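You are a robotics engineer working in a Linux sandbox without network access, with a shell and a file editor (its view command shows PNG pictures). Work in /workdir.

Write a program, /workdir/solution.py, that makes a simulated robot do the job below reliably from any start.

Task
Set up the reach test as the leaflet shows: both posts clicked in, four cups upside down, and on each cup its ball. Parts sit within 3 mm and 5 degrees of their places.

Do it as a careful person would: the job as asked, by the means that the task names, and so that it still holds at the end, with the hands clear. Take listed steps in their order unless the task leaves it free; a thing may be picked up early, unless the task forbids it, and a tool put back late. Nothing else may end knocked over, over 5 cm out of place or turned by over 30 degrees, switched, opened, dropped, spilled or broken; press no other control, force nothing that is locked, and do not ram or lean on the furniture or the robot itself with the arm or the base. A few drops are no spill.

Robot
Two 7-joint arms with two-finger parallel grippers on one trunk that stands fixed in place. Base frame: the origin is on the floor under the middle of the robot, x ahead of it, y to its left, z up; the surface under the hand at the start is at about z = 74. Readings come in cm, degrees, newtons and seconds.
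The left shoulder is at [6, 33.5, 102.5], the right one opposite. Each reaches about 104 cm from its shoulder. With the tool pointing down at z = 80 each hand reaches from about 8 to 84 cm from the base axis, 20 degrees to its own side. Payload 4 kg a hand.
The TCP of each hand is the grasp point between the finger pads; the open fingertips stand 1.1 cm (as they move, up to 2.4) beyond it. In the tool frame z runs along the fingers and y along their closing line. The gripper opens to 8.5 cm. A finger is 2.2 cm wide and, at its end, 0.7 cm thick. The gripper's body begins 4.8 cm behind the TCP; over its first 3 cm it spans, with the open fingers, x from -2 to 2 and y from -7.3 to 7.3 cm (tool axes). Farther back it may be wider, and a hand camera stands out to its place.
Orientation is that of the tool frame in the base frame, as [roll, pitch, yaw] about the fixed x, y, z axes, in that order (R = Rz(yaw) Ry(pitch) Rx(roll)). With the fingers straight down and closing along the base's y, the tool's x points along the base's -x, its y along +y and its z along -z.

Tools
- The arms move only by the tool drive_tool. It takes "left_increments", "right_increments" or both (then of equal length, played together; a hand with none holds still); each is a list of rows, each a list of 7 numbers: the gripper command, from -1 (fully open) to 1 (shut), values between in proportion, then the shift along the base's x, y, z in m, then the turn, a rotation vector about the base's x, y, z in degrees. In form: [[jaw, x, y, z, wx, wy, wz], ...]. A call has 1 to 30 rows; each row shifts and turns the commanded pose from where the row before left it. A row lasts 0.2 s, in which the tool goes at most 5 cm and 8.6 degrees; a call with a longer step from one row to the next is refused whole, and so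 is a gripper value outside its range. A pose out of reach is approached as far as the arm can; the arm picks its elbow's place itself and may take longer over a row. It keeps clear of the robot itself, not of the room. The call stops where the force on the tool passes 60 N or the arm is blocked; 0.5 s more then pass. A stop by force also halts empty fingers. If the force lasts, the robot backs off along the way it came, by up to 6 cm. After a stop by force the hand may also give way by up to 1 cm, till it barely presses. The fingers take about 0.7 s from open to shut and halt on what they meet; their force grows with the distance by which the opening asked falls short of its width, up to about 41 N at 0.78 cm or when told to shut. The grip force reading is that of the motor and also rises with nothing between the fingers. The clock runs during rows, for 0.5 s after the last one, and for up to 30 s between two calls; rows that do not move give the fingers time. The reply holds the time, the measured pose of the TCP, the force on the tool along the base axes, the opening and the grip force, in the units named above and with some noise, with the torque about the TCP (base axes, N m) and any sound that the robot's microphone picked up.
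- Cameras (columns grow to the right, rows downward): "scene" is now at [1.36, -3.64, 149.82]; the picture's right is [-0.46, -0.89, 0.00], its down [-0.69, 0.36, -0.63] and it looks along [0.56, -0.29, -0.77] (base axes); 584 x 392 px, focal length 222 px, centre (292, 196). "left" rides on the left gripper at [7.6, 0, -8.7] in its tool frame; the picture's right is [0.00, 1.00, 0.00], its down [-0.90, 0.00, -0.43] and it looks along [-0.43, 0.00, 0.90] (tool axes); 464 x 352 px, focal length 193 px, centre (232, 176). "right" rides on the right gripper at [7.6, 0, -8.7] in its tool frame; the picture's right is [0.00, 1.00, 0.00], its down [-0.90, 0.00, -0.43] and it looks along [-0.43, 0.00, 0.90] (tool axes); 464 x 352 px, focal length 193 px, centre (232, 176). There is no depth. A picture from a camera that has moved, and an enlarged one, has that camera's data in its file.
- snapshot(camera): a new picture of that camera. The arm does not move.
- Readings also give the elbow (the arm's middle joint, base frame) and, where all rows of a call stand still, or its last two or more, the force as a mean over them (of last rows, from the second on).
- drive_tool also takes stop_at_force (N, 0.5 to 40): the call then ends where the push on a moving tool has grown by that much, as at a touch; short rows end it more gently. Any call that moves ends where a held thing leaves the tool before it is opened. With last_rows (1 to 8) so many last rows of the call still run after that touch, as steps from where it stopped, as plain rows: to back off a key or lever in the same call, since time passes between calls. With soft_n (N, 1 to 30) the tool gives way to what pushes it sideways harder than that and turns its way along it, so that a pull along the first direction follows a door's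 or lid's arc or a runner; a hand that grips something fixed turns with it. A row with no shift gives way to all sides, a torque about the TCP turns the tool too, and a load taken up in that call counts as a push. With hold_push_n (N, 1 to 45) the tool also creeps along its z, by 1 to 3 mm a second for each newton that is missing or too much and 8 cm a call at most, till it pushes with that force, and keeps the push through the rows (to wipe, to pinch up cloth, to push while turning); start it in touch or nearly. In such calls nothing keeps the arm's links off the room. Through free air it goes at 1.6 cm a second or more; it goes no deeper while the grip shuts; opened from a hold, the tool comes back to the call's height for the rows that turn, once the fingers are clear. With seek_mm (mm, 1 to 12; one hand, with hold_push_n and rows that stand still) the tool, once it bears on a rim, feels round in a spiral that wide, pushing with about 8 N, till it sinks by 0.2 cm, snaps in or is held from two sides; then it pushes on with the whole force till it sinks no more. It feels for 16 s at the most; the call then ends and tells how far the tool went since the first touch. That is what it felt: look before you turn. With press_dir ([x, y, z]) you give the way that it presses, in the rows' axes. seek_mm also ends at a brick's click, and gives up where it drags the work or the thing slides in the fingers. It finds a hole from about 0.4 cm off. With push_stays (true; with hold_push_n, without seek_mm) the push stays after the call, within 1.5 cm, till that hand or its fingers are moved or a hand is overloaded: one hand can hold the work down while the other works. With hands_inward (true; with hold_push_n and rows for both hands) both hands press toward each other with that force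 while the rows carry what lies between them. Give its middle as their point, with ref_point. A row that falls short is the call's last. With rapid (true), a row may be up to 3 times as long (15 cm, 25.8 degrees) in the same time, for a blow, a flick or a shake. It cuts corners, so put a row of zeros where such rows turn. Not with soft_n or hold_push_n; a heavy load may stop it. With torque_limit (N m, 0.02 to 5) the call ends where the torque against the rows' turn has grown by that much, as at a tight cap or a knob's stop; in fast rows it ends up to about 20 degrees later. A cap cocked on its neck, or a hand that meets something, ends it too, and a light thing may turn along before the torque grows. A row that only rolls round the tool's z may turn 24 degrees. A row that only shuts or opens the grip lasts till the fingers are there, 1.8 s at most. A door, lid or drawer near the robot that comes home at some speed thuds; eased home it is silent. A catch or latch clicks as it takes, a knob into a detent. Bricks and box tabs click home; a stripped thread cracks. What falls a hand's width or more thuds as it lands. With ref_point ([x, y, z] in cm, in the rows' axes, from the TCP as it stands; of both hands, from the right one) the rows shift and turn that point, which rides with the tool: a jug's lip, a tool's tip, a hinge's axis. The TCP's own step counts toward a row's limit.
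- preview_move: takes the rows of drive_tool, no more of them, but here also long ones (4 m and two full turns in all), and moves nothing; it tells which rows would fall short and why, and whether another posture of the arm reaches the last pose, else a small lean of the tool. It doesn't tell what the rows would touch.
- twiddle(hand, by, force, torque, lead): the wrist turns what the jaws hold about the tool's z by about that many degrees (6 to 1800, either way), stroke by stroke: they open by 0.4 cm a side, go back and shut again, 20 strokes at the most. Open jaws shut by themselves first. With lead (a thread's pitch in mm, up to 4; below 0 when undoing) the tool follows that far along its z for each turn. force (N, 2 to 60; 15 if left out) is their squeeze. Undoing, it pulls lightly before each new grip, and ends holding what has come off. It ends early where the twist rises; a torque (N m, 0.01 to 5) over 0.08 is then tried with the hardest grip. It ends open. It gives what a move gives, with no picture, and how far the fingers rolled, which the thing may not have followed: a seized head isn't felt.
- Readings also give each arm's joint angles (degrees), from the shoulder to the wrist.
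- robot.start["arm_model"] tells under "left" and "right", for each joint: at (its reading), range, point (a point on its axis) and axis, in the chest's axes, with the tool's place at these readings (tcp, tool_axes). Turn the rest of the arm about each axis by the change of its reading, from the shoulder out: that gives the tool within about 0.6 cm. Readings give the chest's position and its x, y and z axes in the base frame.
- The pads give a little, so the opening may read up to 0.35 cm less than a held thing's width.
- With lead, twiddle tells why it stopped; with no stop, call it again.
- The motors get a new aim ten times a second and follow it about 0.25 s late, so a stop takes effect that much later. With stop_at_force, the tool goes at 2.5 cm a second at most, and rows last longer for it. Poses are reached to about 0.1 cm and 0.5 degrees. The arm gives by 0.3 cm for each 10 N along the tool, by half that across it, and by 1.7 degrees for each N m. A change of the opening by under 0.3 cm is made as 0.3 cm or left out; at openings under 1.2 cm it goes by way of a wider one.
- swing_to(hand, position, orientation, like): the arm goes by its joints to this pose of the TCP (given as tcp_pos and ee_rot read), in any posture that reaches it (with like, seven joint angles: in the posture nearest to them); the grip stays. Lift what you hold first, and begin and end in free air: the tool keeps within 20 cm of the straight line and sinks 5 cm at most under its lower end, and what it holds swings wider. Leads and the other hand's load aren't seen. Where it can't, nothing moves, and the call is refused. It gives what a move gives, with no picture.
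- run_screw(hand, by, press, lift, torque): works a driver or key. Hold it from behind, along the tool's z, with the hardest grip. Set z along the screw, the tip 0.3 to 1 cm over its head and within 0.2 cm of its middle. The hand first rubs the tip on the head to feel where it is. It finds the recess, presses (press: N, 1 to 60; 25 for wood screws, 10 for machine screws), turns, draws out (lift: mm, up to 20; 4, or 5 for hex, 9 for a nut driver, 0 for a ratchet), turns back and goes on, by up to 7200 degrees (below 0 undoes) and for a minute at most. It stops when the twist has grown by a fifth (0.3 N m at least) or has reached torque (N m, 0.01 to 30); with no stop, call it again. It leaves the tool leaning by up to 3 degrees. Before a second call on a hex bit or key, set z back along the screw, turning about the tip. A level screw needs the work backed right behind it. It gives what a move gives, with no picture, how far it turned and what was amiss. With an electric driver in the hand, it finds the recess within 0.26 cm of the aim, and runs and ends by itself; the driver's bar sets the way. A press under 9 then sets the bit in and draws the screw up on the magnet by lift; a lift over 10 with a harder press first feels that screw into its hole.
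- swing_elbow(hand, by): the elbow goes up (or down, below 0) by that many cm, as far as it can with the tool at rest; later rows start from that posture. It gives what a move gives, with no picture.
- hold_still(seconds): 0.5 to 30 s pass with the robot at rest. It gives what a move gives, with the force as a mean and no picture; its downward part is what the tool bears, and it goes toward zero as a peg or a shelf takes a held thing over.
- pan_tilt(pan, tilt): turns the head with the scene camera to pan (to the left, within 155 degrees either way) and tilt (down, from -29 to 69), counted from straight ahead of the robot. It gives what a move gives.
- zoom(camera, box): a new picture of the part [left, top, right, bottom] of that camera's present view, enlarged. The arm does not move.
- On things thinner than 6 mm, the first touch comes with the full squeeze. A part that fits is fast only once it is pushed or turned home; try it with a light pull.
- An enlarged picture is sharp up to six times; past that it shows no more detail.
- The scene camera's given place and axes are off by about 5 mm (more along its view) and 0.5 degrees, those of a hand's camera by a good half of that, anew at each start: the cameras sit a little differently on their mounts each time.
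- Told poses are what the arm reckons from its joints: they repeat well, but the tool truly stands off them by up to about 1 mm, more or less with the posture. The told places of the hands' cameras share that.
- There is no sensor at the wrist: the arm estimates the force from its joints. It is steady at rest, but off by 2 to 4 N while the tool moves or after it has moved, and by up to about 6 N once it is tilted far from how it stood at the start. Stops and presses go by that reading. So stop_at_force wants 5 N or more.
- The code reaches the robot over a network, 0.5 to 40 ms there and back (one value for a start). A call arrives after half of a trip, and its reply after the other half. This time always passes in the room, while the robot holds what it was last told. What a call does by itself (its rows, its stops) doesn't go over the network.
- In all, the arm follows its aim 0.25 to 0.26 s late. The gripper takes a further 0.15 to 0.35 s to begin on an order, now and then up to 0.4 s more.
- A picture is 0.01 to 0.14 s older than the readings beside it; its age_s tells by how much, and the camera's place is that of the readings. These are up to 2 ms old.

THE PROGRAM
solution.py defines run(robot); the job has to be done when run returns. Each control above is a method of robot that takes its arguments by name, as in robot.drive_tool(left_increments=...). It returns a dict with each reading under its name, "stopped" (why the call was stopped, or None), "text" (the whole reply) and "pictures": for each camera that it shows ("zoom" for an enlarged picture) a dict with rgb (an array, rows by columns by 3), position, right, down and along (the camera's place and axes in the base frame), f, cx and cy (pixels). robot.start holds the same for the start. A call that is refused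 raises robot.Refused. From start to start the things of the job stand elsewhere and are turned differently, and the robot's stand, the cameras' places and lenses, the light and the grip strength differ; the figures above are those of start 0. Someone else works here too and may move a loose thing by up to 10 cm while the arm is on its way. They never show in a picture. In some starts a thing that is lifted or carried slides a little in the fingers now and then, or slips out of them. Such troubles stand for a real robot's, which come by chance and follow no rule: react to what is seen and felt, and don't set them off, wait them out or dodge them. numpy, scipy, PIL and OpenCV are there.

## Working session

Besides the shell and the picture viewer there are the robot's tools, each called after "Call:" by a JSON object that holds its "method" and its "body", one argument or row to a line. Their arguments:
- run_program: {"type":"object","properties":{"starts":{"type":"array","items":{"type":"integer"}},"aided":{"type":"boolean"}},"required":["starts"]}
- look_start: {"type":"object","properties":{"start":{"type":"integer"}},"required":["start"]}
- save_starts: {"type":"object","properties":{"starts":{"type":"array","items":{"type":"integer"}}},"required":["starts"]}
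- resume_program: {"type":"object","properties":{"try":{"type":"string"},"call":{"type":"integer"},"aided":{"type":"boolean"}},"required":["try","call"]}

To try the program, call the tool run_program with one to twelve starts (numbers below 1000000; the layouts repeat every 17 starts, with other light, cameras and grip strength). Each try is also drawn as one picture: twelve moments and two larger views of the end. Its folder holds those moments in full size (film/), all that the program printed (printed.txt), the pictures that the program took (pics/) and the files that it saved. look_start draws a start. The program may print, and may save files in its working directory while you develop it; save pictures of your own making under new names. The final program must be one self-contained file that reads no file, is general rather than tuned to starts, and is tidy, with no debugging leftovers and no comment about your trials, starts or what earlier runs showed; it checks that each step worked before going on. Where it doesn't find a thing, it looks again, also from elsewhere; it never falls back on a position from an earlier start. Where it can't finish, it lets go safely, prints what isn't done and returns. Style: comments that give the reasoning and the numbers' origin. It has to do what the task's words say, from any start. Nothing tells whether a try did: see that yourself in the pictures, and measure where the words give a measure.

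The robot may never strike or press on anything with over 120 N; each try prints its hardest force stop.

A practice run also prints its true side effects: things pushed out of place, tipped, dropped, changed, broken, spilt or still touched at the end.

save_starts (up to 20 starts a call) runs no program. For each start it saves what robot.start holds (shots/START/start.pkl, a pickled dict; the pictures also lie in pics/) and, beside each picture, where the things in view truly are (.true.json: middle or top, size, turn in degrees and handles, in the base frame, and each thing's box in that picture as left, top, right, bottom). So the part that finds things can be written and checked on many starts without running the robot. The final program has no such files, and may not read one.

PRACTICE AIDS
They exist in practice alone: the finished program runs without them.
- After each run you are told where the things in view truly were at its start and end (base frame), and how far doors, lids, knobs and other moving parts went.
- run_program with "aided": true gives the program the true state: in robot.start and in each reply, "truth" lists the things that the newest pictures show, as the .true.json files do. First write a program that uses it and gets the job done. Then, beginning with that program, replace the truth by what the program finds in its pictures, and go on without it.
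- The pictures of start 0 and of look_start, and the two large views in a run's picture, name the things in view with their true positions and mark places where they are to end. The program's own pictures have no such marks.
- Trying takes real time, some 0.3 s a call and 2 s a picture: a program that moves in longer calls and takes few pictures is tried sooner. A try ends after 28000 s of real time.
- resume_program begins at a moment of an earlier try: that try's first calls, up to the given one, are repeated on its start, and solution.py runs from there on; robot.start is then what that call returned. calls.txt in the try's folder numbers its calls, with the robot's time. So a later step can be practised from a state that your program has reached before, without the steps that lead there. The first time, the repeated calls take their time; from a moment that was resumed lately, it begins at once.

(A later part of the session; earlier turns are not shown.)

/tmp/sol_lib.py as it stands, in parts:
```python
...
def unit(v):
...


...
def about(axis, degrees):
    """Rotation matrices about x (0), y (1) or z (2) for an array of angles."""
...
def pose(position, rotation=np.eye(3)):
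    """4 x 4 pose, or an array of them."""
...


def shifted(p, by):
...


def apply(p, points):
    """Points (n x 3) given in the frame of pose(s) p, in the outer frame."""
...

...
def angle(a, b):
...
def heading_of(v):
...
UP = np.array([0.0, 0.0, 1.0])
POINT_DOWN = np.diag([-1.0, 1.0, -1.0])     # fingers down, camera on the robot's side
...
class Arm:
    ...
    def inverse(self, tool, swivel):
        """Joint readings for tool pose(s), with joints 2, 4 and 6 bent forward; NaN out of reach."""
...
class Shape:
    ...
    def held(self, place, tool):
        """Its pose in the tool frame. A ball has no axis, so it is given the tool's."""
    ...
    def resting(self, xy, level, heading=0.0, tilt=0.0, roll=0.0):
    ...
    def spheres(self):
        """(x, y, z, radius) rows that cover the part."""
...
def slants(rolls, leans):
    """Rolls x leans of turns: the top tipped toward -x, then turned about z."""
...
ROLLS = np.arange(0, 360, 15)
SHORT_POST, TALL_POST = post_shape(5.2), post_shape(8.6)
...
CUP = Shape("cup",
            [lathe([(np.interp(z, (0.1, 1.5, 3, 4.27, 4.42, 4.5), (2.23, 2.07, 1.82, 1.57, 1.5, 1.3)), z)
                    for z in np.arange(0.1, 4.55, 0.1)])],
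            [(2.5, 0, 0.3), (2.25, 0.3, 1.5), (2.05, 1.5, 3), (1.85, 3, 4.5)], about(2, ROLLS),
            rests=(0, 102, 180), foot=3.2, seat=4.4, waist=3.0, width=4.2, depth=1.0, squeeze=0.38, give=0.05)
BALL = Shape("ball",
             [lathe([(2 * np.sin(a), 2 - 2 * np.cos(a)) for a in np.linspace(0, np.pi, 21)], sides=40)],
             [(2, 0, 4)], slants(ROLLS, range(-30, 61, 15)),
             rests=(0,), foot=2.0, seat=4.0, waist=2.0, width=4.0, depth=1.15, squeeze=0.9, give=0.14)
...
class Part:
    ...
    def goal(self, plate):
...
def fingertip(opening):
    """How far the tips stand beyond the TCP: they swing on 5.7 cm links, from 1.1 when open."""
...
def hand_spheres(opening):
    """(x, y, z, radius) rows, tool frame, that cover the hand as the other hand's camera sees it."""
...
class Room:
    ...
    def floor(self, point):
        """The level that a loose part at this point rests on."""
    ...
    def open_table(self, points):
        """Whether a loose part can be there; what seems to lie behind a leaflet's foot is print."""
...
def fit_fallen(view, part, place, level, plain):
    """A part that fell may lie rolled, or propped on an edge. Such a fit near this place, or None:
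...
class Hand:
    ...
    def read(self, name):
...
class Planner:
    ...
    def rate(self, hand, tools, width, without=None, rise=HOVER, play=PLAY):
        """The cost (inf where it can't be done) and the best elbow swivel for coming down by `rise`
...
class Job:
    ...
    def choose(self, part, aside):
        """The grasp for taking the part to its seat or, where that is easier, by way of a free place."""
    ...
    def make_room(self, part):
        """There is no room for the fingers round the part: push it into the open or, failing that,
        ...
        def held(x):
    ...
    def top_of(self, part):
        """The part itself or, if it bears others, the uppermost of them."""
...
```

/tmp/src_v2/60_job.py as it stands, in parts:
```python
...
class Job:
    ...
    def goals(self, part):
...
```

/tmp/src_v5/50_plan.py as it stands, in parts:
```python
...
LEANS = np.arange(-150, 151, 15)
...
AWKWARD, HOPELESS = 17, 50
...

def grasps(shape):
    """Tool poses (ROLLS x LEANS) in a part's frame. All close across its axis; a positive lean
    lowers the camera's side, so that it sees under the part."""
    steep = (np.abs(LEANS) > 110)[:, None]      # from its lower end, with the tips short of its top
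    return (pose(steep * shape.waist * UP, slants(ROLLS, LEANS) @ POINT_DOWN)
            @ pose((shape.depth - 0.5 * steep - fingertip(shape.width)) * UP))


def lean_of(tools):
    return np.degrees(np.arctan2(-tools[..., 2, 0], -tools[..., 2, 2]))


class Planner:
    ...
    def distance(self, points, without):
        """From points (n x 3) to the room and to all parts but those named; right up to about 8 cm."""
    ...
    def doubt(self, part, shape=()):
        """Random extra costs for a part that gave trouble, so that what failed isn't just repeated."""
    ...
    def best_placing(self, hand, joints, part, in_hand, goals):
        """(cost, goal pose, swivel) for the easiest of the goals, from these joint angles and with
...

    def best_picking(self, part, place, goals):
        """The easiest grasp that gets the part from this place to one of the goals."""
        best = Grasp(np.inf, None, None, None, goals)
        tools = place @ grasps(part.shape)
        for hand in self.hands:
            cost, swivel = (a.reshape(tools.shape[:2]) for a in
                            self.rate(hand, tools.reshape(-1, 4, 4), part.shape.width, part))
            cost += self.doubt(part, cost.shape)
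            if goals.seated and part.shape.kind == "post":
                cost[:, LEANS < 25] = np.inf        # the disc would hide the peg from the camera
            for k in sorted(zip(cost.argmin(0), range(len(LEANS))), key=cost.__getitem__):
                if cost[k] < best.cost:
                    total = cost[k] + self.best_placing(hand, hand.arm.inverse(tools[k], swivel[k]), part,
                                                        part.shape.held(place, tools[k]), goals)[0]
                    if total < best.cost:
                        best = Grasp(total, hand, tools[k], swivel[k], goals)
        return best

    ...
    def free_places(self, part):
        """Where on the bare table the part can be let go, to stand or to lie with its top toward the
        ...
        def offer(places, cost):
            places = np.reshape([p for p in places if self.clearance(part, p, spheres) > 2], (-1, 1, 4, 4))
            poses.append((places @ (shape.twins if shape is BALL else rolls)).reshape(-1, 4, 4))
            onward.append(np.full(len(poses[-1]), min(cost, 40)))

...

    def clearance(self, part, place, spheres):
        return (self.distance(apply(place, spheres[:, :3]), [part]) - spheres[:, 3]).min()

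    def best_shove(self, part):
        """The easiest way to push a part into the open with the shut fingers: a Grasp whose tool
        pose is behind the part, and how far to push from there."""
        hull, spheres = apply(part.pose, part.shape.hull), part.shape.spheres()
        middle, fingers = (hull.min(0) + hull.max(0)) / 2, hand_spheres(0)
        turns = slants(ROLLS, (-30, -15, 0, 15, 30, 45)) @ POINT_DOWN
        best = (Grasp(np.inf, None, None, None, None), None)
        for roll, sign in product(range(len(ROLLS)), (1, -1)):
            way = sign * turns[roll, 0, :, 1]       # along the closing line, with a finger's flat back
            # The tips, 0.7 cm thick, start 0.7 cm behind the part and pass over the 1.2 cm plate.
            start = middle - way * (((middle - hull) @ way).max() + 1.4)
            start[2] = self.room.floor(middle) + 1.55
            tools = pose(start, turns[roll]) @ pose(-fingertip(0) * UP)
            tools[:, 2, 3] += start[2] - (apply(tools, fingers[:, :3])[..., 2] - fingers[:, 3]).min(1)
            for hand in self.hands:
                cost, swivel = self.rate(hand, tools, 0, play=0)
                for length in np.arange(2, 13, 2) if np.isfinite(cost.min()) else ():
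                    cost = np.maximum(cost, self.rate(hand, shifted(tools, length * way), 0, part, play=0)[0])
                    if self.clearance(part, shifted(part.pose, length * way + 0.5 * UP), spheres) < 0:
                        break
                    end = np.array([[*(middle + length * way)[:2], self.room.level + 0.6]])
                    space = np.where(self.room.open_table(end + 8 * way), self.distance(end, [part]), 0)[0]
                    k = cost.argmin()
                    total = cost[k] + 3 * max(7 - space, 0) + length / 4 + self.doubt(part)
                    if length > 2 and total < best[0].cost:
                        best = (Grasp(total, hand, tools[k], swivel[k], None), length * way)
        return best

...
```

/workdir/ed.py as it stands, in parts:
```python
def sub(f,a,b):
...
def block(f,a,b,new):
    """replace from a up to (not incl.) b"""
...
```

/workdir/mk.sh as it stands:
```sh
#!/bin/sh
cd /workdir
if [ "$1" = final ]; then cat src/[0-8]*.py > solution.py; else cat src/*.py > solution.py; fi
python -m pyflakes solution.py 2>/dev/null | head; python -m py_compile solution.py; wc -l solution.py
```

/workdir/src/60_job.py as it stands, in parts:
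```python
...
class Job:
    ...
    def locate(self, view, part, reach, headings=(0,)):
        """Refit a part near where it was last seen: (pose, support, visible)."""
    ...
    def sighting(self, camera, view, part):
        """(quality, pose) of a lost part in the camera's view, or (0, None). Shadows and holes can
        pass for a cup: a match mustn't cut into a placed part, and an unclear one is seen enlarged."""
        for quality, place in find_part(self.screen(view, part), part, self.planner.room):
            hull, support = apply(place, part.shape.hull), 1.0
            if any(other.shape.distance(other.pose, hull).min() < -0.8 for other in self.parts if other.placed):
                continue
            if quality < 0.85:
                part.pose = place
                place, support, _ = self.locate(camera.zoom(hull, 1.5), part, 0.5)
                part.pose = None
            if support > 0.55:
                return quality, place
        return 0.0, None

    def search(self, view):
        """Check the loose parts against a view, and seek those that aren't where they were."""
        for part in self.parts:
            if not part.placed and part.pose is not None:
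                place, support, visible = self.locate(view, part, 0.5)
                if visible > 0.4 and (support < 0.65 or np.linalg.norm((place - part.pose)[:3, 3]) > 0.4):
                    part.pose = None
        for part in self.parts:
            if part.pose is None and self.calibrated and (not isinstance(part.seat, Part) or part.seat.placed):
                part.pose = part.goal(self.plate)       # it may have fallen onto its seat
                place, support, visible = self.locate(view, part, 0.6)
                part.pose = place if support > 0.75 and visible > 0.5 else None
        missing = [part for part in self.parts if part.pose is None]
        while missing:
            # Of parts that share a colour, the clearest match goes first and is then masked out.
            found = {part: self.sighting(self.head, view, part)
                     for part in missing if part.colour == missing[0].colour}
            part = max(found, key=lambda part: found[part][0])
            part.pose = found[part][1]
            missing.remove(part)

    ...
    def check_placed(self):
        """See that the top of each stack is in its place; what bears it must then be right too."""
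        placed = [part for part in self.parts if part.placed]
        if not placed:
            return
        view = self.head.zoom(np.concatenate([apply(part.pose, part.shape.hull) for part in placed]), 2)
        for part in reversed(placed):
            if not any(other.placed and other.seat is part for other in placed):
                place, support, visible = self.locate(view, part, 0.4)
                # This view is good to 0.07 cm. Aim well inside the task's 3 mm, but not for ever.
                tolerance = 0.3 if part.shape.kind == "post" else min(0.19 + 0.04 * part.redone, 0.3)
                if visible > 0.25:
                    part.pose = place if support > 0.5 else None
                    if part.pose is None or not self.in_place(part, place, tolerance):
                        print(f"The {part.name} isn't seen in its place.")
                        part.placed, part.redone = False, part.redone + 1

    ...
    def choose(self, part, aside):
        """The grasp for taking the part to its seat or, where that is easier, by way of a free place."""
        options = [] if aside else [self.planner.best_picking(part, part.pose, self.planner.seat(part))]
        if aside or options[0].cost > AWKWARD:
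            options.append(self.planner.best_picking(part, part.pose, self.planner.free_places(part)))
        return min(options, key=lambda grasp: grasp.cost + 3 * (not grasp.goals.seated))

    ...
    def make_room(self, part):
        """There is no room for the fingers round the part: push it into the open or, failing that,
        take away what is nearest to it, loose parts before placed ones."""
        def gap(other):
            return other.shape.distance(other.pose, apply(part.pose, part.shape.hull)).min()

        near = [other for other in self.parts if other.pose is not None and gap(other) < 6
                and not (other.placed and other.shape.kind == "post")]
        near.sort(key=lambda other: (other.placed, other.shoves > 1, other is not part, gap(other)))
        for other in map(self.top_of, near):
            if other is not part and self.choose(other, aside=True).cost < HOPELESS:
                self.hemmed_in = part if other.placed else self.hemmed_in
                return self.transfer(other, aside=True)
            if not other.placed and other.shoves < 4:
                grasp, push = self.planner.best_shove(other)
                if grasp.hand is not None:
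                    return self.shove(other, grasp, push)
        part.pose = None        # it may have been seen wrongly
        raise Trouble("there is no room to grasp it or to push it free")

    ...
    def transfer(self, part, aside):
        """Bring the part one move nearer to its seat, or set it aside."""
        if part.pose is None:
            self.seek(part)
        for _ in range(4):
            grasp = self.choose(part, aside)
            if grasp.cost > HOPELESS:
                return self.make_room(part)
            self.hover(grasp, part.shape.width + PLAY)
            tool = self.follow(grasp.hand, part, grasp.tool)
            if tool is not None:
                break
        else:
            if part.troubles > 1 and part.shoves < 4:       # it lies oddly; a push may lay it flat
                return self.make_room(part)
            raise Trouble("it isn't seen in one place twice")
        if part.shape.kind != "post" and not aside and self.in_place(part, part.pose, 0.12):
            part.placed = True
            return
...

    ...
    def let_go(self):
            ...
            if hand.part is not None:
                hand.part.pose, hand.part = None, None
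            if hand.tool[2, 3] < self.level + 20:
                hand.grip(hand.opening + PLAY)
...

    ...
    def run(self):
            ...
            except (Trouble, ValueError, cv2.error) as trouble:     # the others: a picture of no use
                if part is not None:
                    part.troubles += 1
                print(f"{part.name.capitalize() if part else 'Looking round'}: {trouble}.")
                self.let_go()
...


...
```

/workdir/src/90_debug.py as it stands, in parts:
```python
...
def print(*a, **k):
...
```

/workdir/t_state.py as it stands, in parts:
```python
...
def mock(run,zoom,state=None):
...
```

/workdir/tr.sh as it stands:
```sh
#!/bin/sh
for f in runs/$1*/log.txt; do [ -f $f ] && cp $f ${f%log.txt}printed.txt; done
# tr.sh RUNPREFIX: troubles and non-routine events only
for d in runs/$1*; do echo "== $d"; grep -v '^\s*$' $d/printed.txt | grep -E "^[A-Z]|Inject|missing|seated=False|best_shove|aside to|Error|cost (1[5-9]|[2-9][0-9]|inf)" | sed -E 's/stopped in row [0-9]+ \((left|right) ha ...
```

View /workdir/v/a.png

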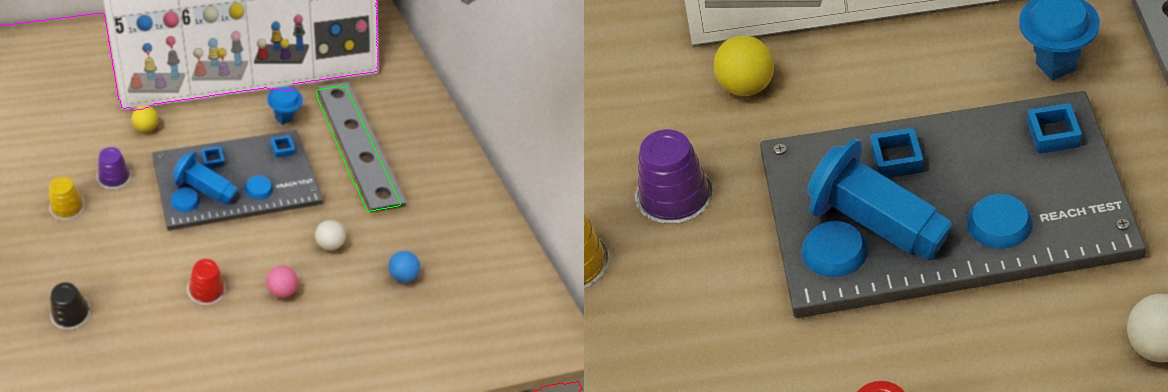

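```bash
cd /workdir && python - <<'E'
from ed import *
f='50_plan.py'
sub(f,'''        hull, spheres = apply(part.pose, part.shape.hull), part.shape.spheres()
        middle, fingers''','''        hull = apply(part.pose, part.shape.hull)
        middle, fingers''')
sub(f,'''                    if self.clearance(part, shifted(part.pose, length * way + 0.5 * UP), spheres) < 0:
''','''                    if self.distance(hull[::5] + length * way + 0.5 * UP, [part]).min() < 0.2:
''')
block(f,'    def clearance','    def best_shove','')
sub(f,'''            places = np.reshape([p for p in places if self.clearance(part, p, spheres) > 2], (-1, 1, 4, 4))
''','''            places = [p for p in places if self.distance(apply(p, spheres[:, :3]), [part]).min() > 2 + spheres[0, 3]]
            places = np.reshape(places, (-1, 1, 4, 4))
''')
E
cat > t_mc.py <<'E'
# Monte Carlo: a part has fallen on or beside the plate; does the planner get it back?
from t_state import *
from multiprocessing import Pool
import os
def first_survey(run):
    s=sorted(int(f.split('state')[1][:-4]) for f in glob.glob(run+'/state*.pkl'))[1]
    z=[f for f in sorted(glob.glob(run+'/pics/*_zoom.png'),key=lambda f:int(os.path.basename(f).split('_')[0]))]
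    sc=sorted(glob.glob(run+'/pics/*_scene.png'),key=lambda f:int(os.path.basename(f).split('_')[0]))
    n=int(os.path.basename(sc[3]).split('_')[0])
    return mock(run,f'{n+1:03d}',s)
RUNS=['runs/055_start233','runs/055_start232','runs/055_start234','runs/055_start236']
J={}
def settle(j,p,place):
    place=place.copy(); h=apply(place,p.shape.hull); place[2,3]+=j.planner.room.floor(place[:3,3])-h[:,2].min(); return place
def gap(j,p,place):
    h=apply(place,p.shape.hull[::3]); return j.planner.distance(h+0.15*UP,[p]).min()
def case(seed):
    rng=np.random.default_rng(seed); run=RUNS[seed%len(RUNS)]
    if run not in J: j=first_survey(run); J[run]=(j,[p.pose for p in j.parts])
    j,p0=J[run]; k=KS[rng.integers(len(KS))]; j.hemmed_in=None
    for i,(p,a) in enumerate(zip(j.parts,p0)): p.pose,p.placed,p.shoves,p.troubles=(p.goal(j.plate),True,0,0) if i<k else (a,False,0,0)
    p=j.parts[k]
    while 1:
        xy=apply(j.plate,[[rng.uniform(-10,12),rng.uniform(-14,14),0]])[0]
        tilt=p.shape.rests[min(len(p.shape.rests)-1,rng.choice([0,1,1,1,1,2]))]
        if p.shape is TALL_POST and tilt==0: continue
        place=p.shape.resting(xy,j.planner.room.floor(xy),rng.uniform(0,360),tilt)
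        if gap(j,p,place)>0 and j.planner.room.open_table(place[:3,3]): break
    p.pose=place; t0=time.time()
    out=f'{seed} {p.name} at {apply(np.linalg.inv(j.plate),[place[:3,3]])[0]} t{tilt:.0f} h{heading_of(place[:3,2]):.0f}:'; steps=[]
    def shove(q,g,push): q.pose=settle(j,q,shifted(q.pose,push)); q.shoves+=1; steps.append(f'shove {q.name} c{g.cost:.0f}')
    def transfer(q,aside):
        g=j.choose(q,aside)
        if g.cost>HOPELESS: return j.make_room(q)
        steps.append(f'{"seat" if g.goals.seated else "aside"} {q.name if q is not p else ""} c{g.cost:.0f}')
        if q is j.hemmed_in: j.hemmed_in=None
        if g.goals.seated: q.pose,q.placed=q.goal(j.plate),True; return
        ih=q.shape.held(q.pose,g.tool); goal=j.planner.best_placing(g.hand,g.hand.arm.inverse(g.tool,g.swivel),q,ih,g.goals)[1]
        q.placed=False; q.pose=q.shape.resting(goal[:3,3],j.level,heading_of(goal[:3,2]),0 if q.shape is BALL or angle(goal[:3,2],UP)<45 else q.shape.rests[1])
    j.shove,j.transfer=shove,transfer
    ok=False
    try:
        for n in range(16):
            part=next((q for q in j.parts[:k+1] if not q.placed),None)
            if part is None: ok=True; break
            top=j.top_of(j.hemmed_in or part); transfer(top,top is not part)
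    except Trouble as t: steps.append(str(t))
    return ok,out+' '+' | '.join(steps)+f' {time.time()-t0:.0f}s',len(steps)
if __name__=='__main__':
    KS=eval(sys.argv[1]); seeds=eval(sys.argv[2])
    with Pool(2) as P:
        N=[]
        for ok,o,n in P.imap(case,seeds):
            N.append((ok,n))
            if not ok or n>4 or len(sys.argv)>3: print('ok  ' if ok else 'FAIL',o[:260],flush=True)
    print(len(N),'fails',sum(not a for a,_ in N),'steps',np.bincount([n for a,n in N if a]))
E
export OMP_NUM_THREADS=1 OPENBLAS_NUM_THREADS=1; time timeout 570 python t_mc.py "[0,1]" "range(80)"
```

```text
ok   8 short post at [11.7 -5.1  1.3] t67 h-76: shove short post c16 | shove short post c15 | aside yellow ball c7 | shove short post c15 | aside purple cup c7 | shove short post c7 | aside  c10 | seat  c7 52s
FAIL 12 short post at [10.8 -8.7  1.3] t67 h65: shove short post c21 | shove short post c18 | shove short post c17 | shove short post c22 | there is no room to grasp it or to push it free 14s
FAIL 31 short post at [  4.9 -12.9   1.3] t67 h64: aside white ball c6 | there is no room to grasp it or to push it free 15s
ok   52 short post at [  0.4 -10.7   2.5] t67 h-6: shove short post c21 | shove short post c19 | shove short post c19 | aside white ball c6 | aside blue ball c5 | shove short post c5 | seat  c7 46s
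ok   54 tall post at [  5.7 -10.    2.7] t77 h-83: shove tall post c15 | shove tall post c10 | aside short post c7 | aside yellow ball c6 | shove tall post c5 | aside  c33 | seat  c7 30s
FAIL 70 short post at [ 5.9 -5.   2.5] t67 h-13: there is no room to grasp it or to push it free 3s
80 fails 3 steps [ 0 42 27  4  1  0  0  2  1]
real	2m24.357s
user	4m41.033s
sys	0m1.098s
```

```bash
cd /workdir && export OMP_NUM_THREADS=1 OPENBLAS_NUM_THREADS=1; time timeout 570 python t_mc.py "[2,3,4,5]" "range(100,170)"
```

```text
ok   104 red cup at [4.2 9.1 1.8] t102 h24: shove red cup c21 | shove red cup c24 | shove yellow ball c272 | aside  c19 | seat  c12 34s
ok   122 purple cup at [-2.8  3.3  1.8] t102 h136: aside pink ball c8 | aside red cup c7 | aside  c17 | seat red cup c4 | seat  c5 66s
FAIL 128 red cup at [ 0.4 -1.9  1.8] t102 h145: aside yellow cup c8 | aside black cup c8 | there is no room to grasp it or to push it free 64s
ok   130 red cup at [ 6.6 -1.2  1.3] t180 h-178: aside yellow cup c8 | shove red cup c47 | shove red cup c46 | aside  c19 | seat yellow cup c4 | aside  c11 | seat  c4 65s
ok   133 red cup at [ 1.3 -3.9  1.3] t180 h-153: shove red cup c62 | shove red cup c47 | shove red cup c45 | aside  c20 | seat  c12 31s
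FAIL 137 black cup at [ 0.3 -0.7  1.8] t102 h124: aside yellow cup c8 | there is no room to grasp it or to push it free 36s
ok   146 purple cup at [ 9.9 -9.6  0.6] t102 h-99: aside yellow ball c8 | aside black cup c8 | shove purple cup c15 | aside  c14 | seat black cup c4 | seat  c4 55s
ok   148 yellow cup at [2.1 6.7 1.8] t102 h-119: shove yellow cup c20 | shove yellow cup c18 | aside yellow ball c9 | shove yellow cup c14 | shove yellow cup c14 | aside  c24 | aside  c12 | seat  c4 53s
FAIL 151 red cup at [ 0.4 -0.6  1.8] t102 h-34: aside yellow cup c8 | there is no room to grasp it or to push it free 36s
70 fails 3 steps [ 0 19 23 15  4  3  1  1  1]
real	8m3.722s
user	15m51.215s
sys	0m2.357s
```

```bash
cd /workdir && export OMP_NUM_THREADS=1 OPENBLAS_NUM_THREADS=1; time timeout 570 python t_mc.py "[6,7,8,9]" "range(200,260)"
```

```text
ok   213 blue ball at [ 5.5 -2.7  2. ] t0 h0: shove blue ball c73 | aside purple cup c8 | aside  c38 | seat purple cup c5 | seat  c6 40s
ok   216 yellow ball at [ 6.1 -4.2  2. ] t0 h0: aside blue ball c11 | aside yellow cup c8 | aside pink ball c12 | aside black cup c9 | aside  c19 | seat yellow cup c4 | seat black cup c4 | seat blue ball c6 | seat pink ball c6 | seat  c5 94s
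ok   220 yellow ball at [ 8.7 -9.5  0.8] t0 h0: aside pink ball c12 | aside black cup c8 | aside  c14 | seat black cup c4 | seat pink ball c6 | seat  c5 50s
ok   227 pink ball at [ 8.8 -4.3  0.8] t0 h0: aside white ball c11 | aside blue ball c11 | shove pink ball c41 | aside  c10 | seat blue ball c5 | seat  c6 53s
ok   230 white ball at [ 6.4 -4.8  2. ] t0 h0: aside blue ball c11 | aside yellow cup c8 | aside pink ball c11 | aside  c33 | seat yellow cup c4 | seat blue ball c5 | seat pink ball c5 | seat  c5 85s
ok   231 blue ball at [ 2.1 -2.1  2. ] t0 h0: aside purple cup c8 | shove blue ball c43 | aside  c34 | seat purple cup c4 | seat  c5 37s
ok   236 white ball at [-1.2  2.7  2. ] t0 h0: aside blue ball c11 | aside yellow cup c8 | aside red cup c7 | aside  c19 | seat yellow cup c4 | seat red cup c4 | seat blue ball c6 | seat  c6 84s
ok   239 yellow ball at [ 9.6 -7.   0.8] t0 h0: aside pink ball c11 | aside black cup c8 | aside  c11 | seat black cup c4 | seat pink ball c6 | seat  c5 61s
ok   252 yellow ball at [1.5 8.6 2. ] t0 h0: aside white ball c10 | shove yellow ball c31 | aside  c9 | seat white ball c5 | seat  c5 41s
ok   257 yellow ball at [8.6 1.4 0.8] t0 h0: aside blue ball c11 | shove yellow ball c38 | aside  c12 | seat blue ball c6 | seat  c6 49s
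60 fails 0 steps [ 0 43  3  0  4  4  3  0  2  0  1]
real	6m51.624s
user	12m48.351s
sys	0m7.995s
```

```bash
cd /workdir && python - <<'E'
from ed import *
f='50_plan.py'
block(f,'def grasps(shape)','def lean_of','''def grasps(shape, deepest):
    """Tool poses (ROLLS x LEANS) in a part's frame, the tips at most `deepest` past its axis. All close
    across that axis; a positive lean lowers the camera's side, so that it sees under the part."""
    steep = (np.abs(LEANS) > 110)[:, None]      # from its lower end, with the tips short of its top
    return (pose(steep * shape.waist * UP, slants(ROLLS, LEANS) @ POINT_DOWN)
            @ pose((np.minimum(shape.depth - 0.5 * steep, deepest) - fingertip(shape.width)) * UP))


''')
sub(f,'def best_picking(self, part, place, goals):','def best_picking(self, part, place, goals, deepest=np.inf):')
sub(f,'grasps(part.shape)','grasps(part.shape, deepest)')
sub(f,'''            places = [p for p in places if self.distance(apply(p, spheres[:, :3]), [part]).min() > 2 + spheres[0, 3]]
            places = np.reshape(places, (-1, 1, 4, 4))
''','''            gaps = [(self.distance(apply(p, spheres[:, :3]), [part]) - spheres[:, 3]).min() for p in places]
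            places = np.array(places)[np.greater(gaps, 2), None]
''')
f='60_job.py'
sub(f,'''            options.append(self.planner.best_picking(part, part.pose, self.planner.free_places(part)))
''','''            places = self.planner.free_places(part)
            options.append(self.planner.best_picking(part, part.pose, places))
            if part.shape is not BALL and min(grasp.cost for grasp in options) > 2 * AWKWARD:
                # Held by the very tips, a part that fell onto the plate comes out from between the seats.
                shallow = self.planner.best_picking(part, part.pose, places, deepest=0.6)
                options.append(shallow._replace(cost=shallow.cost + AWKWARD))
''')
sub(f,"other.shoves < 4","other.shoves < 6")
sub(f,"part.shoves < 4","part.shoves < 6")
E
export OMP_NUM_THREADS=1 OPENBLAS_NUM_THREADS=1; python t_mc.py "[0,1]" "[8,12,31,52,54,70]" v; python t_mc.py "[2,3,4,5]" "[128,137,151,104,122,130,133,146,148]" v
```

```text
ok   8 short post at [11.7 -5.1  1.3] t67 h-76: shove short post c16 | shove short post c15 | aside yellow ball c7 | shove short post c15 | aside purple cup c7 | shove short post c7 | aside  c10 | seat  c7 51s
ok   12 short post at [10.8 -8.7  1.3] t67 h65: shove short post c21 | shove short post c18 | shove short post c17 | shove short post c22 | shove short post c36 | shove short post c14 | aside  c15 | seat  c6 19s
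FAIL 31 short post at [  4.9 -12.9   1.3] t67 h64: aside white ball c6 | there is no room to grasp it or to push it free 15s
ok   52 short post at [  0.4 -10.7   2.5] t67 h-6: shove short post c21 | shove short post c19 | aside  c32 | seat  c6 9s
ok   54 tall post at [  5.7 -10.    2.7] t77 h-83: aside  c30 | seat  c7 1s
FAIL 70 short post at [ 5.9 -5.   2.5] t67 h-13: there is no room to grasp it or to push it free 3s
6 fails 2 steps [0 0 1 0 1 0 0 0 2]
FAIL 128 red cup at [ 0.4 -1.9  1.8] t102 h145: aside yellow cup c8 | aside black cup c8 | there is no room to grasp it or to push it free 58s
FAIL 137 black cup at [ 0.3 -0.7  1.8] t102 h124: aside yellow cup c8 | there is no room to grasp it or to push it free 34s
FAIL 151 red cup at [ 0.4 -0.6  1.8] t102 h-34: aside yellow cup c8 | there is no room to grasp it or to push it free 34s
ok   104 red cup at [4.2 9.1 1.8] t102 h24: shove red cup c21 | shove red cup c24 | shove yellow ball c272 | aside  c19 | seat  c12 31s
ok   122 purple cup at [-2.8  3.3  1.8] t102 h136: aside pink ball c8 | aside red cup c7 | aside  c17 | seat red cup c4 | seat  c5 62s
ok   130 red cup at [ 6.6 -1.2  1.3] t180 h-178: aside yellow cup c8 | shove red cup c47 | shove red cup c46 | aside  c19 | seat yellow cup c4 | aside  c11 | seat  c4 55s
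ok   133 red cup at [ 1.3 -3.9  1.3] t180 h-153: shove red cup c62 | shove red cup c47 | shove red cup c45 | aside  c20 | seat  c12 29s
ok   146 purple cup at [ 9.9 -9.6  0.6] t102 h-99: aside yellow ball c8 | aside black cup c8 | shove purple cup c15 | aside  c14 | seat black cup c4 | seat  c4 57s
ok   148 yellow cup at [2.1 6.7 1.8] t102 h-119: shove yellow cup c20 | shove yellow cup c18 | aside yellow ball c9 | shove yellow cup c14 | shove yellow cup c14 | aside  c24 | aside  c12 | seat  c4 54s
9 fails 3 steps [0 0 0 0 0 3 1 1 1]
```

```bash
cd /workdir && cat > t_mc2.py <<'E'
import t_mc
from t_mc import *
def dbg(self, part):
    hull = apply(part.pose, part.shape.hull)
    middle, fingers = (hull.min(0) + hull.max(0)) / 2, hand_spheres(0)
    turns = slants(ROLLS, (-30, -15, 0, 15, 30, 45)) @ POINT_DOWN
    rows={}
    for roll, sign in product(range(len(ROLLS)), (1, -1)):
        way = sign * turns[roll, 0, :, 1]
        start = middle - way * (((middle - hull) @ way).max() + 1.4)
        start[2] = self.room.floor(middle) + 1.55
        tools = pose(start, turns[roll]) @ pose(-fingertip(0) * UP)
        tools[:, 2, 3] += start[2] - (apply(tools, fingers[:, :3])[..., 2] - fingers[:, 3]).min(1)
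        for hand in self.hands:
            cost, swivel = self.rate(hand, tools, 0, play=0); r=[cost.min()]
            for length in (2,4,6):
                cost = np.maximum(cost, self.rate(hand, shifted(tools, length * way), 0, part, play=0)[0]); r.append(cost.min())
            r+= [self.distance(hull[::5] + l * way + 0.5 * UP, [part]).min() for l in (0,2,4,6)]
            h=round(heading_of(way))%360
            if h not in rows or r[:4][::-1]<rows[h][:4][::-1]: rows[h]=r
    for h in sorted(rows):
        if np.isfinite(rows[h][0]): print('  ',h,np.round(rows[h],1))
old=Job.make_room
def mr(self,part):
    try: return old(self,part)
    except Trouble: part.pose=keep[0]; dbg(self.planner,part); raise
keep=[None]
def mr2(self,part): keep[0]=part.pose; return mr(self,part)
Job.make_room=mr2
for ks,s in (([2,3,4,5],137),([2,3,4,5],128),([0,1],70),([0,1],31)):
    t_mc.KS=ks; print(case(s)[1])
E
python t_mc2.py
```

```text
   0 [ 5.5 13.  13.  13.   0.5 -0.1 -0.   0.4]
   15 [ 8.8 17.2 23.5  inf  0.5 -0.5 -0.7 -0.1]
   30 [ 5.7  5.7  9.7  inf  0.5 -0.8 -1.  -1.3]
   45 [ 3.5  3.5  7.   inf  0.5 -0.9 -0.9 -1.5]
   60 [ 5.7  5.7  5.7  inf  0.5 -0.8 -1.  -1.2]
   75 [14.5 14.5 14.5  inf  0.5 -0.6 -1.3 -0.9]
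   150 [ 7.8 16.6  inf  inf  0.5  0.2 -0.1 -0.1]
   165 [23.  27.  27.  27.   0.5  0.  -0.1 -0.2]
   180 [12.7 12.7 12.7 12.7  0.5 -0.1 -0.1 -0.2]
   285 [639.2 639.2 639.2 639.2   0.5   0.1  -0.8  -1.5]
   330 [12.6  inf  inf  inf  0.5  0.4 -0.5  0.2]
   345 [28.1 28.1  inf  inf  0.5  0.2  0.4  0.5]
137 black cup at [ 0.3 -0.7  1.8] t102 h124: aside yellow cup c8 | there is no room to grasp it or to push it free 36s
   0 [50.3  inf  inf  inf  0.4  0.5  0.5  0.5]
   15 [15.5 15.5 15.5 15.5  0.4  0.3  0.   0.2]
   30 [ 8.8  8.8  8.8 31.3  0.4 -0.  -0.9 -0.4]
   45 [18.6 18.6 18.6  inf  0.4 -0.2 -1.5 -1. ]
   60 [ 4.1  4.1  4.1  inf  0.4 -0.3 -1.4 -1. ]
   180 [ 7.8 10.7 10.7 10.7  0.4 -0.2 -0.2 -0.2]
   195 [35.4 35.4 35.4 35.4  0.4 -0.2 -0.2 -0.1]
   285 [67.4 67.4 67.4  inf  0.4 -0.7 -1.4 -1.4]
   300 [46.1 46.1 46.1  inf  0.4 -0.9 -1.4 -1.5]
   315 [108.  108.    inf   inf   0.4  -0.8  -1.2  -1.2]
128 red cup at [ 0.4 -1.9  1.8] t102 h145: aside yellow cup c8 | aside black cup c8 | there is no room to grasp it or to push it free 61s
   0 [45.8  inf  inf  inf  0.1  0.5  0.5  1.4]
   165 [ 5.8 39.4  inf  inf  0.1 -0.9  0.2 -0.2]
   180 [  6.6 194.2   inf   inf   0.1  -1.4  -0.4  -0.2]
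   210 [11.5 11.9  inf  inf  0.1 -1.4 -1.1 -0.6]
   225 [ 6.6  6.6  inf  inf  0.1 -1.5 -1.3 -1.4]
   240 [ 5.5  5.5  inf  inf  0.1 -1.2 -1.4 -1.4]
   255 [ 4.5  5.9  inf  inf  0.1 -0.9 -1.  -0.5]
   270 [ 3.8  inf  inf  inf  0.1 -0.9 -0.9 -0.5]
   285 [10.   inf  inf  inf  0.1 -1.1 -0.8 -0.5]
   300 [ 4.8  inf  inf  inf  0.1 -0.9 -1.   0.2]
   315 [ 5.7 35.1  inf  inf  0.1 -0.7 -0.5  0.5]
   330 [ 8.9 24.9  inf  inf  0.1 -0.2  0.4  0.7]
   345 [40.7  inf  inf  inf  0.1  0.4  0.5  1.2]
70 short post at [ 5.9 -5.   2.5] t67 h-13: there is no room to grasp it or to push it free 5s
   0 [6.1 6.1 6.1 6.1 0.1 0.1 0.1 0.1]
   15 [6.6 6.6 6.6 6.6 0.1 0.1 0.4 1.5]
   30 [ 8.9 14.9 14.9 14.9  0.1 -0.4  0.2  1.2]
   45 [10.2 14.5 14.5 14.5  0.1 -0.5 -0.1  0.2]
   60 [16.  16.  16.  16.   0.1 -0.6 -0.4 -0.7]
   75 [ 8.3  8.3  8.3  8.3  0.1 -0.6 -1.2 -0.7]
   90 [10.5 10.5 33.2  inf  0.1 -0.6 -1.3 -1.3]
   105 [ 6.7  6.7  6.8  9.4  0.1 -0.6 -1.6 -1.1]
   120 [ 6.7  6.7  6.9  8.1  0.1 -0.6 -1.6 -1.6]
   135 [ 6.7  6.7  6.7  7.6  0.1 -0.6 -0.6 -0.9]
   150 [13.2 13.2 13.2 13.2  0.1 -0.4 -0.6 -0.6]
   165 [12.  12.  12.  12.   0.1  0.1 -0.4 -0.6]
   180 [12.8 12.8 12.8 12.8  0.1  0.1  0.1  0.1]
   195 [10.4 10.4 10.4 15.4  0.1  0.   0.   0. ]
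   210 [16.4 16.4 16.4 16.4  0.1  0.   0.   0. ]
   225 [19.2 19.2 19.2 19.2  0.1  0.   0.   0. ]
   240 [7.7 7.7 7.7 7.7 0.1 0.  0.  0. ]
   330 [8.5 8.5 8.5 8.5 0.1 0.  0.  0. ]
   345 [6.2 6.2 6.6 6.6 0.1 0.  0.  0. ]
31 short post at [  4.9 -12.9   1.3] t67 h64: aside white ball c6 | there is no room to grasp it or to push it free 18s
```

```bash
cd /workdir && python - <<'E'
from ed import *
f='50_plan.py'
sub(f,'''                    if self.distance(hull[::5] + length * way + 0.5 * UP, [part]).min() < 0.2:
                        break
''','''                    # Once all else has failed, it may glance off the kit's own parts and go a short way.
                    moved = hull[::5] + length * way + 0.5 * UP
                    if (self.distance(moved, [part]).min() < 0.2 - 0.3 * min(part.troubles, 3)
                            or min(prism.distance(moved).min() for prism in self.room.prisms) < 0.05):
                        break
''')
sub(f,"if length > 2 and total < best[0].cost:","if (length > 2 or part.troubles > 1) and total < best[0].cost:")
sub(f,"+ length / 4 + self.doubt(part)","+ abs(length - 4) / 4 + self.doubt(part)")
f='60_job.py'
sub(f,'''            part = None
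            try:''','''            part = top = None
            try:''')
sub(f,'''                if part is not None:
                    part.troubles += 1
                print(f"{part.name.capitalize() if part else 'Looking round'}: {trouble}.")''','''                if top is not None:
                    top.troubles += 1
                print(f"{top.name.capitalize() if top else 'Looking round'}: {trouble}.")''')
s=open('t_mc.py').read()
s=s.replace('''    try:
        for n in range(16):''','''    if 1:
        for n in range(20):''').replace('''; transfer(top,top is not part)
    except Trouble as t: steps.append(str(t))''','''; old=top.pose
            try: transfer(top,top is not part)
            except Trouble as t: steps.append('T'); top.troubles+=1; top.pose=old''')
s=s.replace('''q.pose=settle(j,q,shifted(q.pose,push));''','''q.pose=unstick(j,q,settle(j,q,shifted(q.pose,push-.7*unit(push))));''')
s=s.replace('''def case(''','''def unstick(j,p,place):
    opts=[shifted(place,r*about(2,a)[:,0]) for r in (0,.2,.4,.6,.8,1) for a in (range(0,360,30) if r else [0])]
    return next((o for o in opts if gap(j,p,o)>0),place)
def case(''')
open('t_mc.py','w').write(s)
E
export OMP_NUM_THREADS=1 OPENBLAS_NUM_THREADS=1; python t_mc.py "[0,1]" "[8,12,31,52,54,70]" v; timeout 400 python t_mc.py "[2,3,4,5]" "[128,137,151,104]" v
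```

```text
ok   8 short post at [11.7 -5.1  1.3] t67 h-76: shove short post c15 | shove short post c15 | aside yellow ball c6 | shove short post c14 | shove short post c13 | aside  c14 | seat  c7 29s
ok   12 short post at [10.8 -8.7  1.3] t67 h65: shove short post c20 | shove short post c16 | shove short post c16 | shove short post c21 | aside  c31 | seat  c6 13s
ok   31 short post at [  4.9 -12.9   1.3] t67 h64: aside white ball c6 | T | shove short post c16 | shove short post c12 | aside  c13 | seat  c8 24s
ok   52 short post at [  0.4 -10.7   2.5] t67 h-6: shove short post c20 | shove short post c17 | aside  c30 | seat  c6 9s
ok   54 tall post at [  5.7 -10.    2.7] t77 h-83: aside  c30 | seat  c7 1s
FAIL 70 short post at [ 5.9 -5.   2.5] t67 h-13: T | T | shove short post c50 | T | T | T | T | T | T | T | T | T | T | T | T | T | T | T | T | T 53s
6 fails 1 steps [0 0 1 0 1 0 2 1]
ok   128 red cup at [ 0.4 -1.9  1.8] t102 h145: aside yellow cup c8 | aside black cup c8 | T | shove red cup c32 | T | shove red cup c49 | shove red cup c30 | aside yellow ball c7 | shove red cup c27 | shove red cup c22 | aside  c20 | seat yellow cup c4 | seat blac
ok   137 black cup at [ 0.3 -0.7  1.8] t102 h124: aside yellow cup c8 | T | T | shove black cup c27 | aside  c15 | seat yellow cup c4 | seat  c5 60s
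ok   151 red cup at [ 0.4 -0.6  1.8] t102 h-34: aside yellow cup c8 | T | shove red cup c27 | shove red cup c24 | aside white ball c8 | aside  c20 | seat yellow cup c4 | seat  c11 77s
ok   104 red cup at [4.2 9.1 1.8] t102 h24: shove red cup c20 | shove red cup c24 | shove yellow ball c284 | aside purple cup c7 | aside yellow ball c36 | aside  c17 | seat  c13 83s
4 fails 0 steps [0 0 0 0 0 0 0 2 1 0 0 0 0 0 1]
```

```bash
cd /workdir && sed -n 1,75p src/10_kin.py
```

```text
# ---------------------------------------------------------------- small geometry

def unit(v):
    v = np.asarray(v, float)
    return v / np.maximum(np.linalg.norm(v, axis=-1, keepdims=True), 1e-12)


def turn(rotvec):
    """Rotation matrix of a rotation vector in degrees."""
    return Rotation.from_rotvec(np.asarray(rotvec, float), degrees=True).as_matrix()


def turn_between(a, b):
    """Rotation vector (degrees, base axes) that takes orientation a to b."""
    return Rotation.from_matrix(b @ np.swapaxes(a, -1, -2)).as_rotvec(degrees=True)


def about(axis, degrees):
    """Rotation matrices about x (0), y (1) or z (2) for an array of angles."""
    t = np.radians(np.asarray(degrees, float))
    m = np.zeros(t.shape + (3, 3))
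    i, j = (axis + 1) % 3, (axis + 2) % 3
    m[..., axis, axis] = 1
    m[..., i, i] = m[..., j, j] = np.cos(t)
    m[..., j, i] = np.sin(t)
    m[..., i, j] = -np.sin(t)
    return m


def pose(position, rotation=np.eye(3)):
    """4 x 4 pose, or an array of them."""
    position, rotation = np.asarray(position, float), np.asarray(rotation, float)
    m = np.zeros(np.broadcast_shapes(position.shape[:-1], rotation.shape[:-2]) + (4, 4))
    m[..., :3, :3], m[..., :3, 3], m[..., 3, 3] = rotation, position, 1
    return m


def shifted(p, by):
    p = np.array(p)
    p[..., :3, 3] += by
    return p


def apply(p, points):
    """Points (n x 3) given in the frame of pose(s) p, in the outer frame."""
    return np.asarray(points, float) @ np.swapaxes(p[..., :3, :3], -1, -2) + p[..., None, :3, 3]


def differ(a, b, cm, degrees):
    """Whether two poses are farther apart than this."""
    return (np.linalg.norm(a[:3, 3] - b[:3, 3]) > cm
            or np.linalg.norm(turn_between(a[:3, :3], b[:3, :3])) > degrees)


def wrap(degrees, period=360):
    return (np.asarray(degrees) + period / 2) % period - period / 2


def angle(a, b):
    return np.degrees(np.arccos(np.clip(np.sum(unit(a) * unit(b), -1), -1, 1)))


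def heading_of(v):
    return np.degrees(np.arctan2(v[1], v[0]))


UP = np.array([0.0, 0.0, 1.0])
POINT_DOWN = np.diag([-1.0, 1.0, -1.0])     # fingers down, camera on the robot's side


# ---------------------------------------------------------------- arm kinematics

class Arm:
```

```bash
cd /workdir && python - <<'E'
from ed import *
f='60_job.py'
sub(f,'''                part.pose = part.goal(self.plate)       # it may have fallen onto its seat
                place, support, visible = self.locate(view, part, 0.6)
''','''                part.pose = goal = part.goal(self.plate)        # it may have fallen onto its seat
                plain = self.locate(view, part, 0.6)
                place, support, visible = (fit_fallen(view, part, goal, goal[2, 3] - part.shape.foot, plain[1])
                                           or plain)
''')
sub(f,'''            if not any(other.placed and other.seat is part for other in placed):
''','''            borne = [other for other in self.parts if other.seat is part]
            # A lost cup may have fallen onto its post and hide it; a clicked post stays where it is.
            if not any(other.placed or (other.pose is None and other.shape is CUP) for other in borne):
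''')
sub(f,'''            if support > 0.55:
                return quality, place''','''            if support > (0.75 if part.colour == "blue" else 0.55):     # the other kit is blue too
                return quality, place''')
E
grep -h -A6 -E "^[A-Z][a-z]+ ball: .*(left the tool|injected|isn't seen in the hand)" runs/0[345]*/printed.txt runs/055*/log.txt | grep -E "ball:|choose .* ball|missing" | cut -c1-110 | head -50; grep -l "left the tool" runs/0[45]*/printed.txt runs/055*/log.txt | wc -l; grep -hE "^[A-Z].*left the tool" runs/0[345]*/printed.txt | cut -d: -f1 | sort | uniq -c
```

```text
Blue ball: the right hand ended 0.1 cm short (stopped in row 3 (right hand): the held thing left the tool; the
[233 434s] choose blue ball at [ 35.24 -25.94  76.  ] tilt 0 seated=True cost 5.3 right [ 35.33 -25.38  76.98]
White ball: injected.
[337 523s] choose white ball at [ 70.6  -15.95  75.99] tilt 0 seated=True cost 6.7 right [ 70.6  -16.51  76.98
Yellow ball: injected.
White ball: injected.
[292 489s] choose white ball at [52.89 -3.18 81.75] tilt 0 seated=True cost 8.8 left [52.89 -3.18 82.89] roll 
Pink ball: injected.
Blue ball: injected.
Yellow ball: injected.
[440 774s] choose yellow ball at [ 49.29 -23.82  76.12] tilt 0 seated=True cost 7.6 right [ 49.36 -23.53  77.2
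Pink ball: injected.
14
      1 Blue ball
      1 Putting the tall post aside
      4 Red cup
      1 Short post
      5 Tall post
      2 Yellow cup
```

```bash
cd /workdir && rm -f inject.txt && printf '055_start233/state85.pkl\n' > resume.txt && ./mk.sh
```

```text
1829 solution.py
```

Call:
{"method": "resume_program", "body": {
  "try": "055_start233",
  "call": 85
}}

```text
start 233: the program ran to its end; ended at 660 s after 306 calls; force stops 0; side effects: none; picture: runs/056_start233/film.png
truly, at the start (base frame, cm): target cup middle [49.1, -8.5, 76.2], turned 124.0 degrees; target ball middle [52.4, -25.7, 76.0], turned 23.0 degrees; target cup middle [66.4, 7.9, 76.2], turned 89.0 degrees; target ball middle [45.6, -33.4, 76.0], turned 144.0 degrees; target cup middle [70.5, 0.9, 76.2], turned 81.0 degrees; target ball middle [79.2, -4.9, 76.0], turned -76.0 degrees; target cup middle [49.3, 8.7, 76.2], turned 70.0 degrees; target ball middle [46.8, -17.7, 76.0], turned -63.0 degrees; short post middle [76.5, -25.9, 76.6], turned -71.0 degrees; tall post middle [81.0, 3.2, 75.9], turned -175.0 degrees; gripper finger middle [59.1, 24.0, 75.8], turned -90.0 degrees; gripper finger middle [63.9, 24.0, 75.8], turned -90.0 degrees; finger stand middle [61.5, 24.5, 74.7], turned -90.0 degrees; joint pin middle [58.9, 33.5, 74.8], turned -90.0 degrees; joint pin middle [58.9, 38.5, 74.8], turned -90.0 degrees; ball holder middle [69.0, -35.5, 74.5], turned -90.0 degrees
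truly, at the end (base frame, cm): target cup middle [62.8, -8.1, 77.4], turned 149.0 degrees; target ball middle [62.8, -8.2, 81.6], turned 41.0 degrees; target cup middle [69.4, -13.4, 81.8], turned 56.0 degrees; target ball middle [69.4, -13.4, 86.0], turned -131.0 degrees; target cup middle [62.9, -18.6, 77.4], turned 53.0 degrees; target ball middle [62.9, -18.6, 81.6], turned -78.0 degrees; target cup middle [69.5, -23.7, 85.2], turned 6.0 degrees; target ball middle [69.3, -23.7, 89.4], turned -119.0 degrees; short post middle [69.4, -13.4, 77.8], turned 89.0 degrees; tall post middle [69.4, -23.8, 79.5], turned -180.0 degrees; gripper finger middle [59.1, 24.0, 75.8], turned -90.0 degrees; joint pin middle [58.9, 33.5, 74.8], turned -90.0 degrees; joint pin middle [58.9, 38.5, 74.8], turned -90.0 degrees; small servo middle [58.0, 43.5, 75.2], turned -90.0 degrees; gripper finger middle [63.9, 24.0, 75.8], turned -90.0 degrees; finger stand middle [61.5, 24.5, 74.7], turned -90.0 degrees
```

```bash
cd /workdir && ./tr.sh 056 20; printf '055_start239/state186.pkl\np=job.parts[1]; p.pose,p.placed=p.goal(job.plate),True; job.parts[2].pose=None; job.run()\n' > resume.txt
```

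```text
== runs/056_start233
[88 168s] choose tall post at [66.33 -9. 77.78] tilt 77 seated=False cost 32.0 right [66.12 -9.24 79.19] roll 48 lean 13 sw 15 (1.3)
[101 200s] carry aside to [35.97 0.32 76.59] tilt 77 [36.2 0.17 83.93] roll 150 lean 13 (0.1)
[144 281s] choose short post at [ 76.62 -25.91 78.17] tilt 0 seated=False cost 11.6 right [ 76.48 -25.91 78.7 ] roll 180 lean -15 sw 0 (2.8)
[157 309s] carry aside to [38. 8. 78.18] tilt 0 [38.02 7.87 84.67] roll -91 lean -15 (0.2)
The reach test is set up.
```

Call:
{"method": "resume_program", "body": {
  "try": "055_start239",
  "call": 186
}}

```text
start 239: the program ran to its end; ended at 684 s after 235 calls; force stops 0; side effects: none; picture: runs/057_start239/film.png
truly, at the start (base frame, cm): target cup middle [53.4, -0.3, 76.2], turned 87.0 degrees; target ball middle [46.9, -28.8, 76.0], turned -156.0 degrees; target cup middle [74.3, 4.6, 76.2], turned 65.0 degrees; target ball middle [46.4, -10.0, 76.0], turned -173.0 degrees; target cup middle [61.1, 4.5, 76.2], turned 89.0 degrees; target ball middle [70.8, -44.3, 76.0], turned 80.0 degrees; target cup middle [63.3, 14.6, 76.2], turned 112.0 degrees; target ball middle [36.6, -31.3, 76.0], turned 83.0 degrees; short post middle [73.9, -4.1, 76.6], turned -145.0 degrees; tall post middle [69.7, -27.5, 75.9], turned -145.0 degrees; gripper finger middle [54.1, 23.9, 75.8], turned -90.0 degrees; gripper finger middle [58.9, 23.9, 75.8], turned -90.0 degrees; finger stand middle [56.5, 24.5, 74.7], turned -90.0 degrees; joint pin middle [54.0, 33.5, 74.8], turned -90.0 degrees; joint pin middle [54.0, 38.5, 74.8], turned -90.0 degrees; ball holder middle [64.0, -35.5, 74.5], turned -90.0 degrees
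truly, at the end (base frame, cm): target cup middle [57.7, -8.2, 77.4], turned 93.0 degrees; target ball middle [57.9, -8.3, 81.6], turned -140.0 degrees; target cup middle [64.4, -13.3, 81.8], turned 59.0 degrees; target ball middle [64.4, -13.3, 86.0], turned 101.0 degrees; target cup middle [57.9, -18.7, 77.4], turned 64.0 degrees; target ball middle [57.9, -18.6, 81.6], turned 72.0 degrees; target cup middle [64.4, -23.7, 85.2], turned 107.0 degrees; target ball middle [64.5, -23.8, 89.4], turned 68.0 degrees; short post middle [64.4, -13.4, 77.8], turned 90.0 degrees; tall post middle [64.4, -23.8, 79.5], turned -180.0 degrees; gripper finger middle [54.1, 23.9, 75.8], turned -90.0 degrees; joint pin middle [54.0, 33.5, 74.8], turned -90.0 degrees; joint pin middle [54.0, 38.5, 74.8], turned -90.0 degrees; gripper finger middle [58.9, 23.9, 75.8], turned -90.0 degrees; small servo middle [53.0, 43.5, 75.2], turned -90.0 degrees; finger stand middle [56.5, 24.5, 74.7], turned -90.0 degrees
```

```bash
cd /workdir && echo "0.25 3 2 post cup" > inject.txt && ./mk.sh
```

```text
1829 solution.py
```

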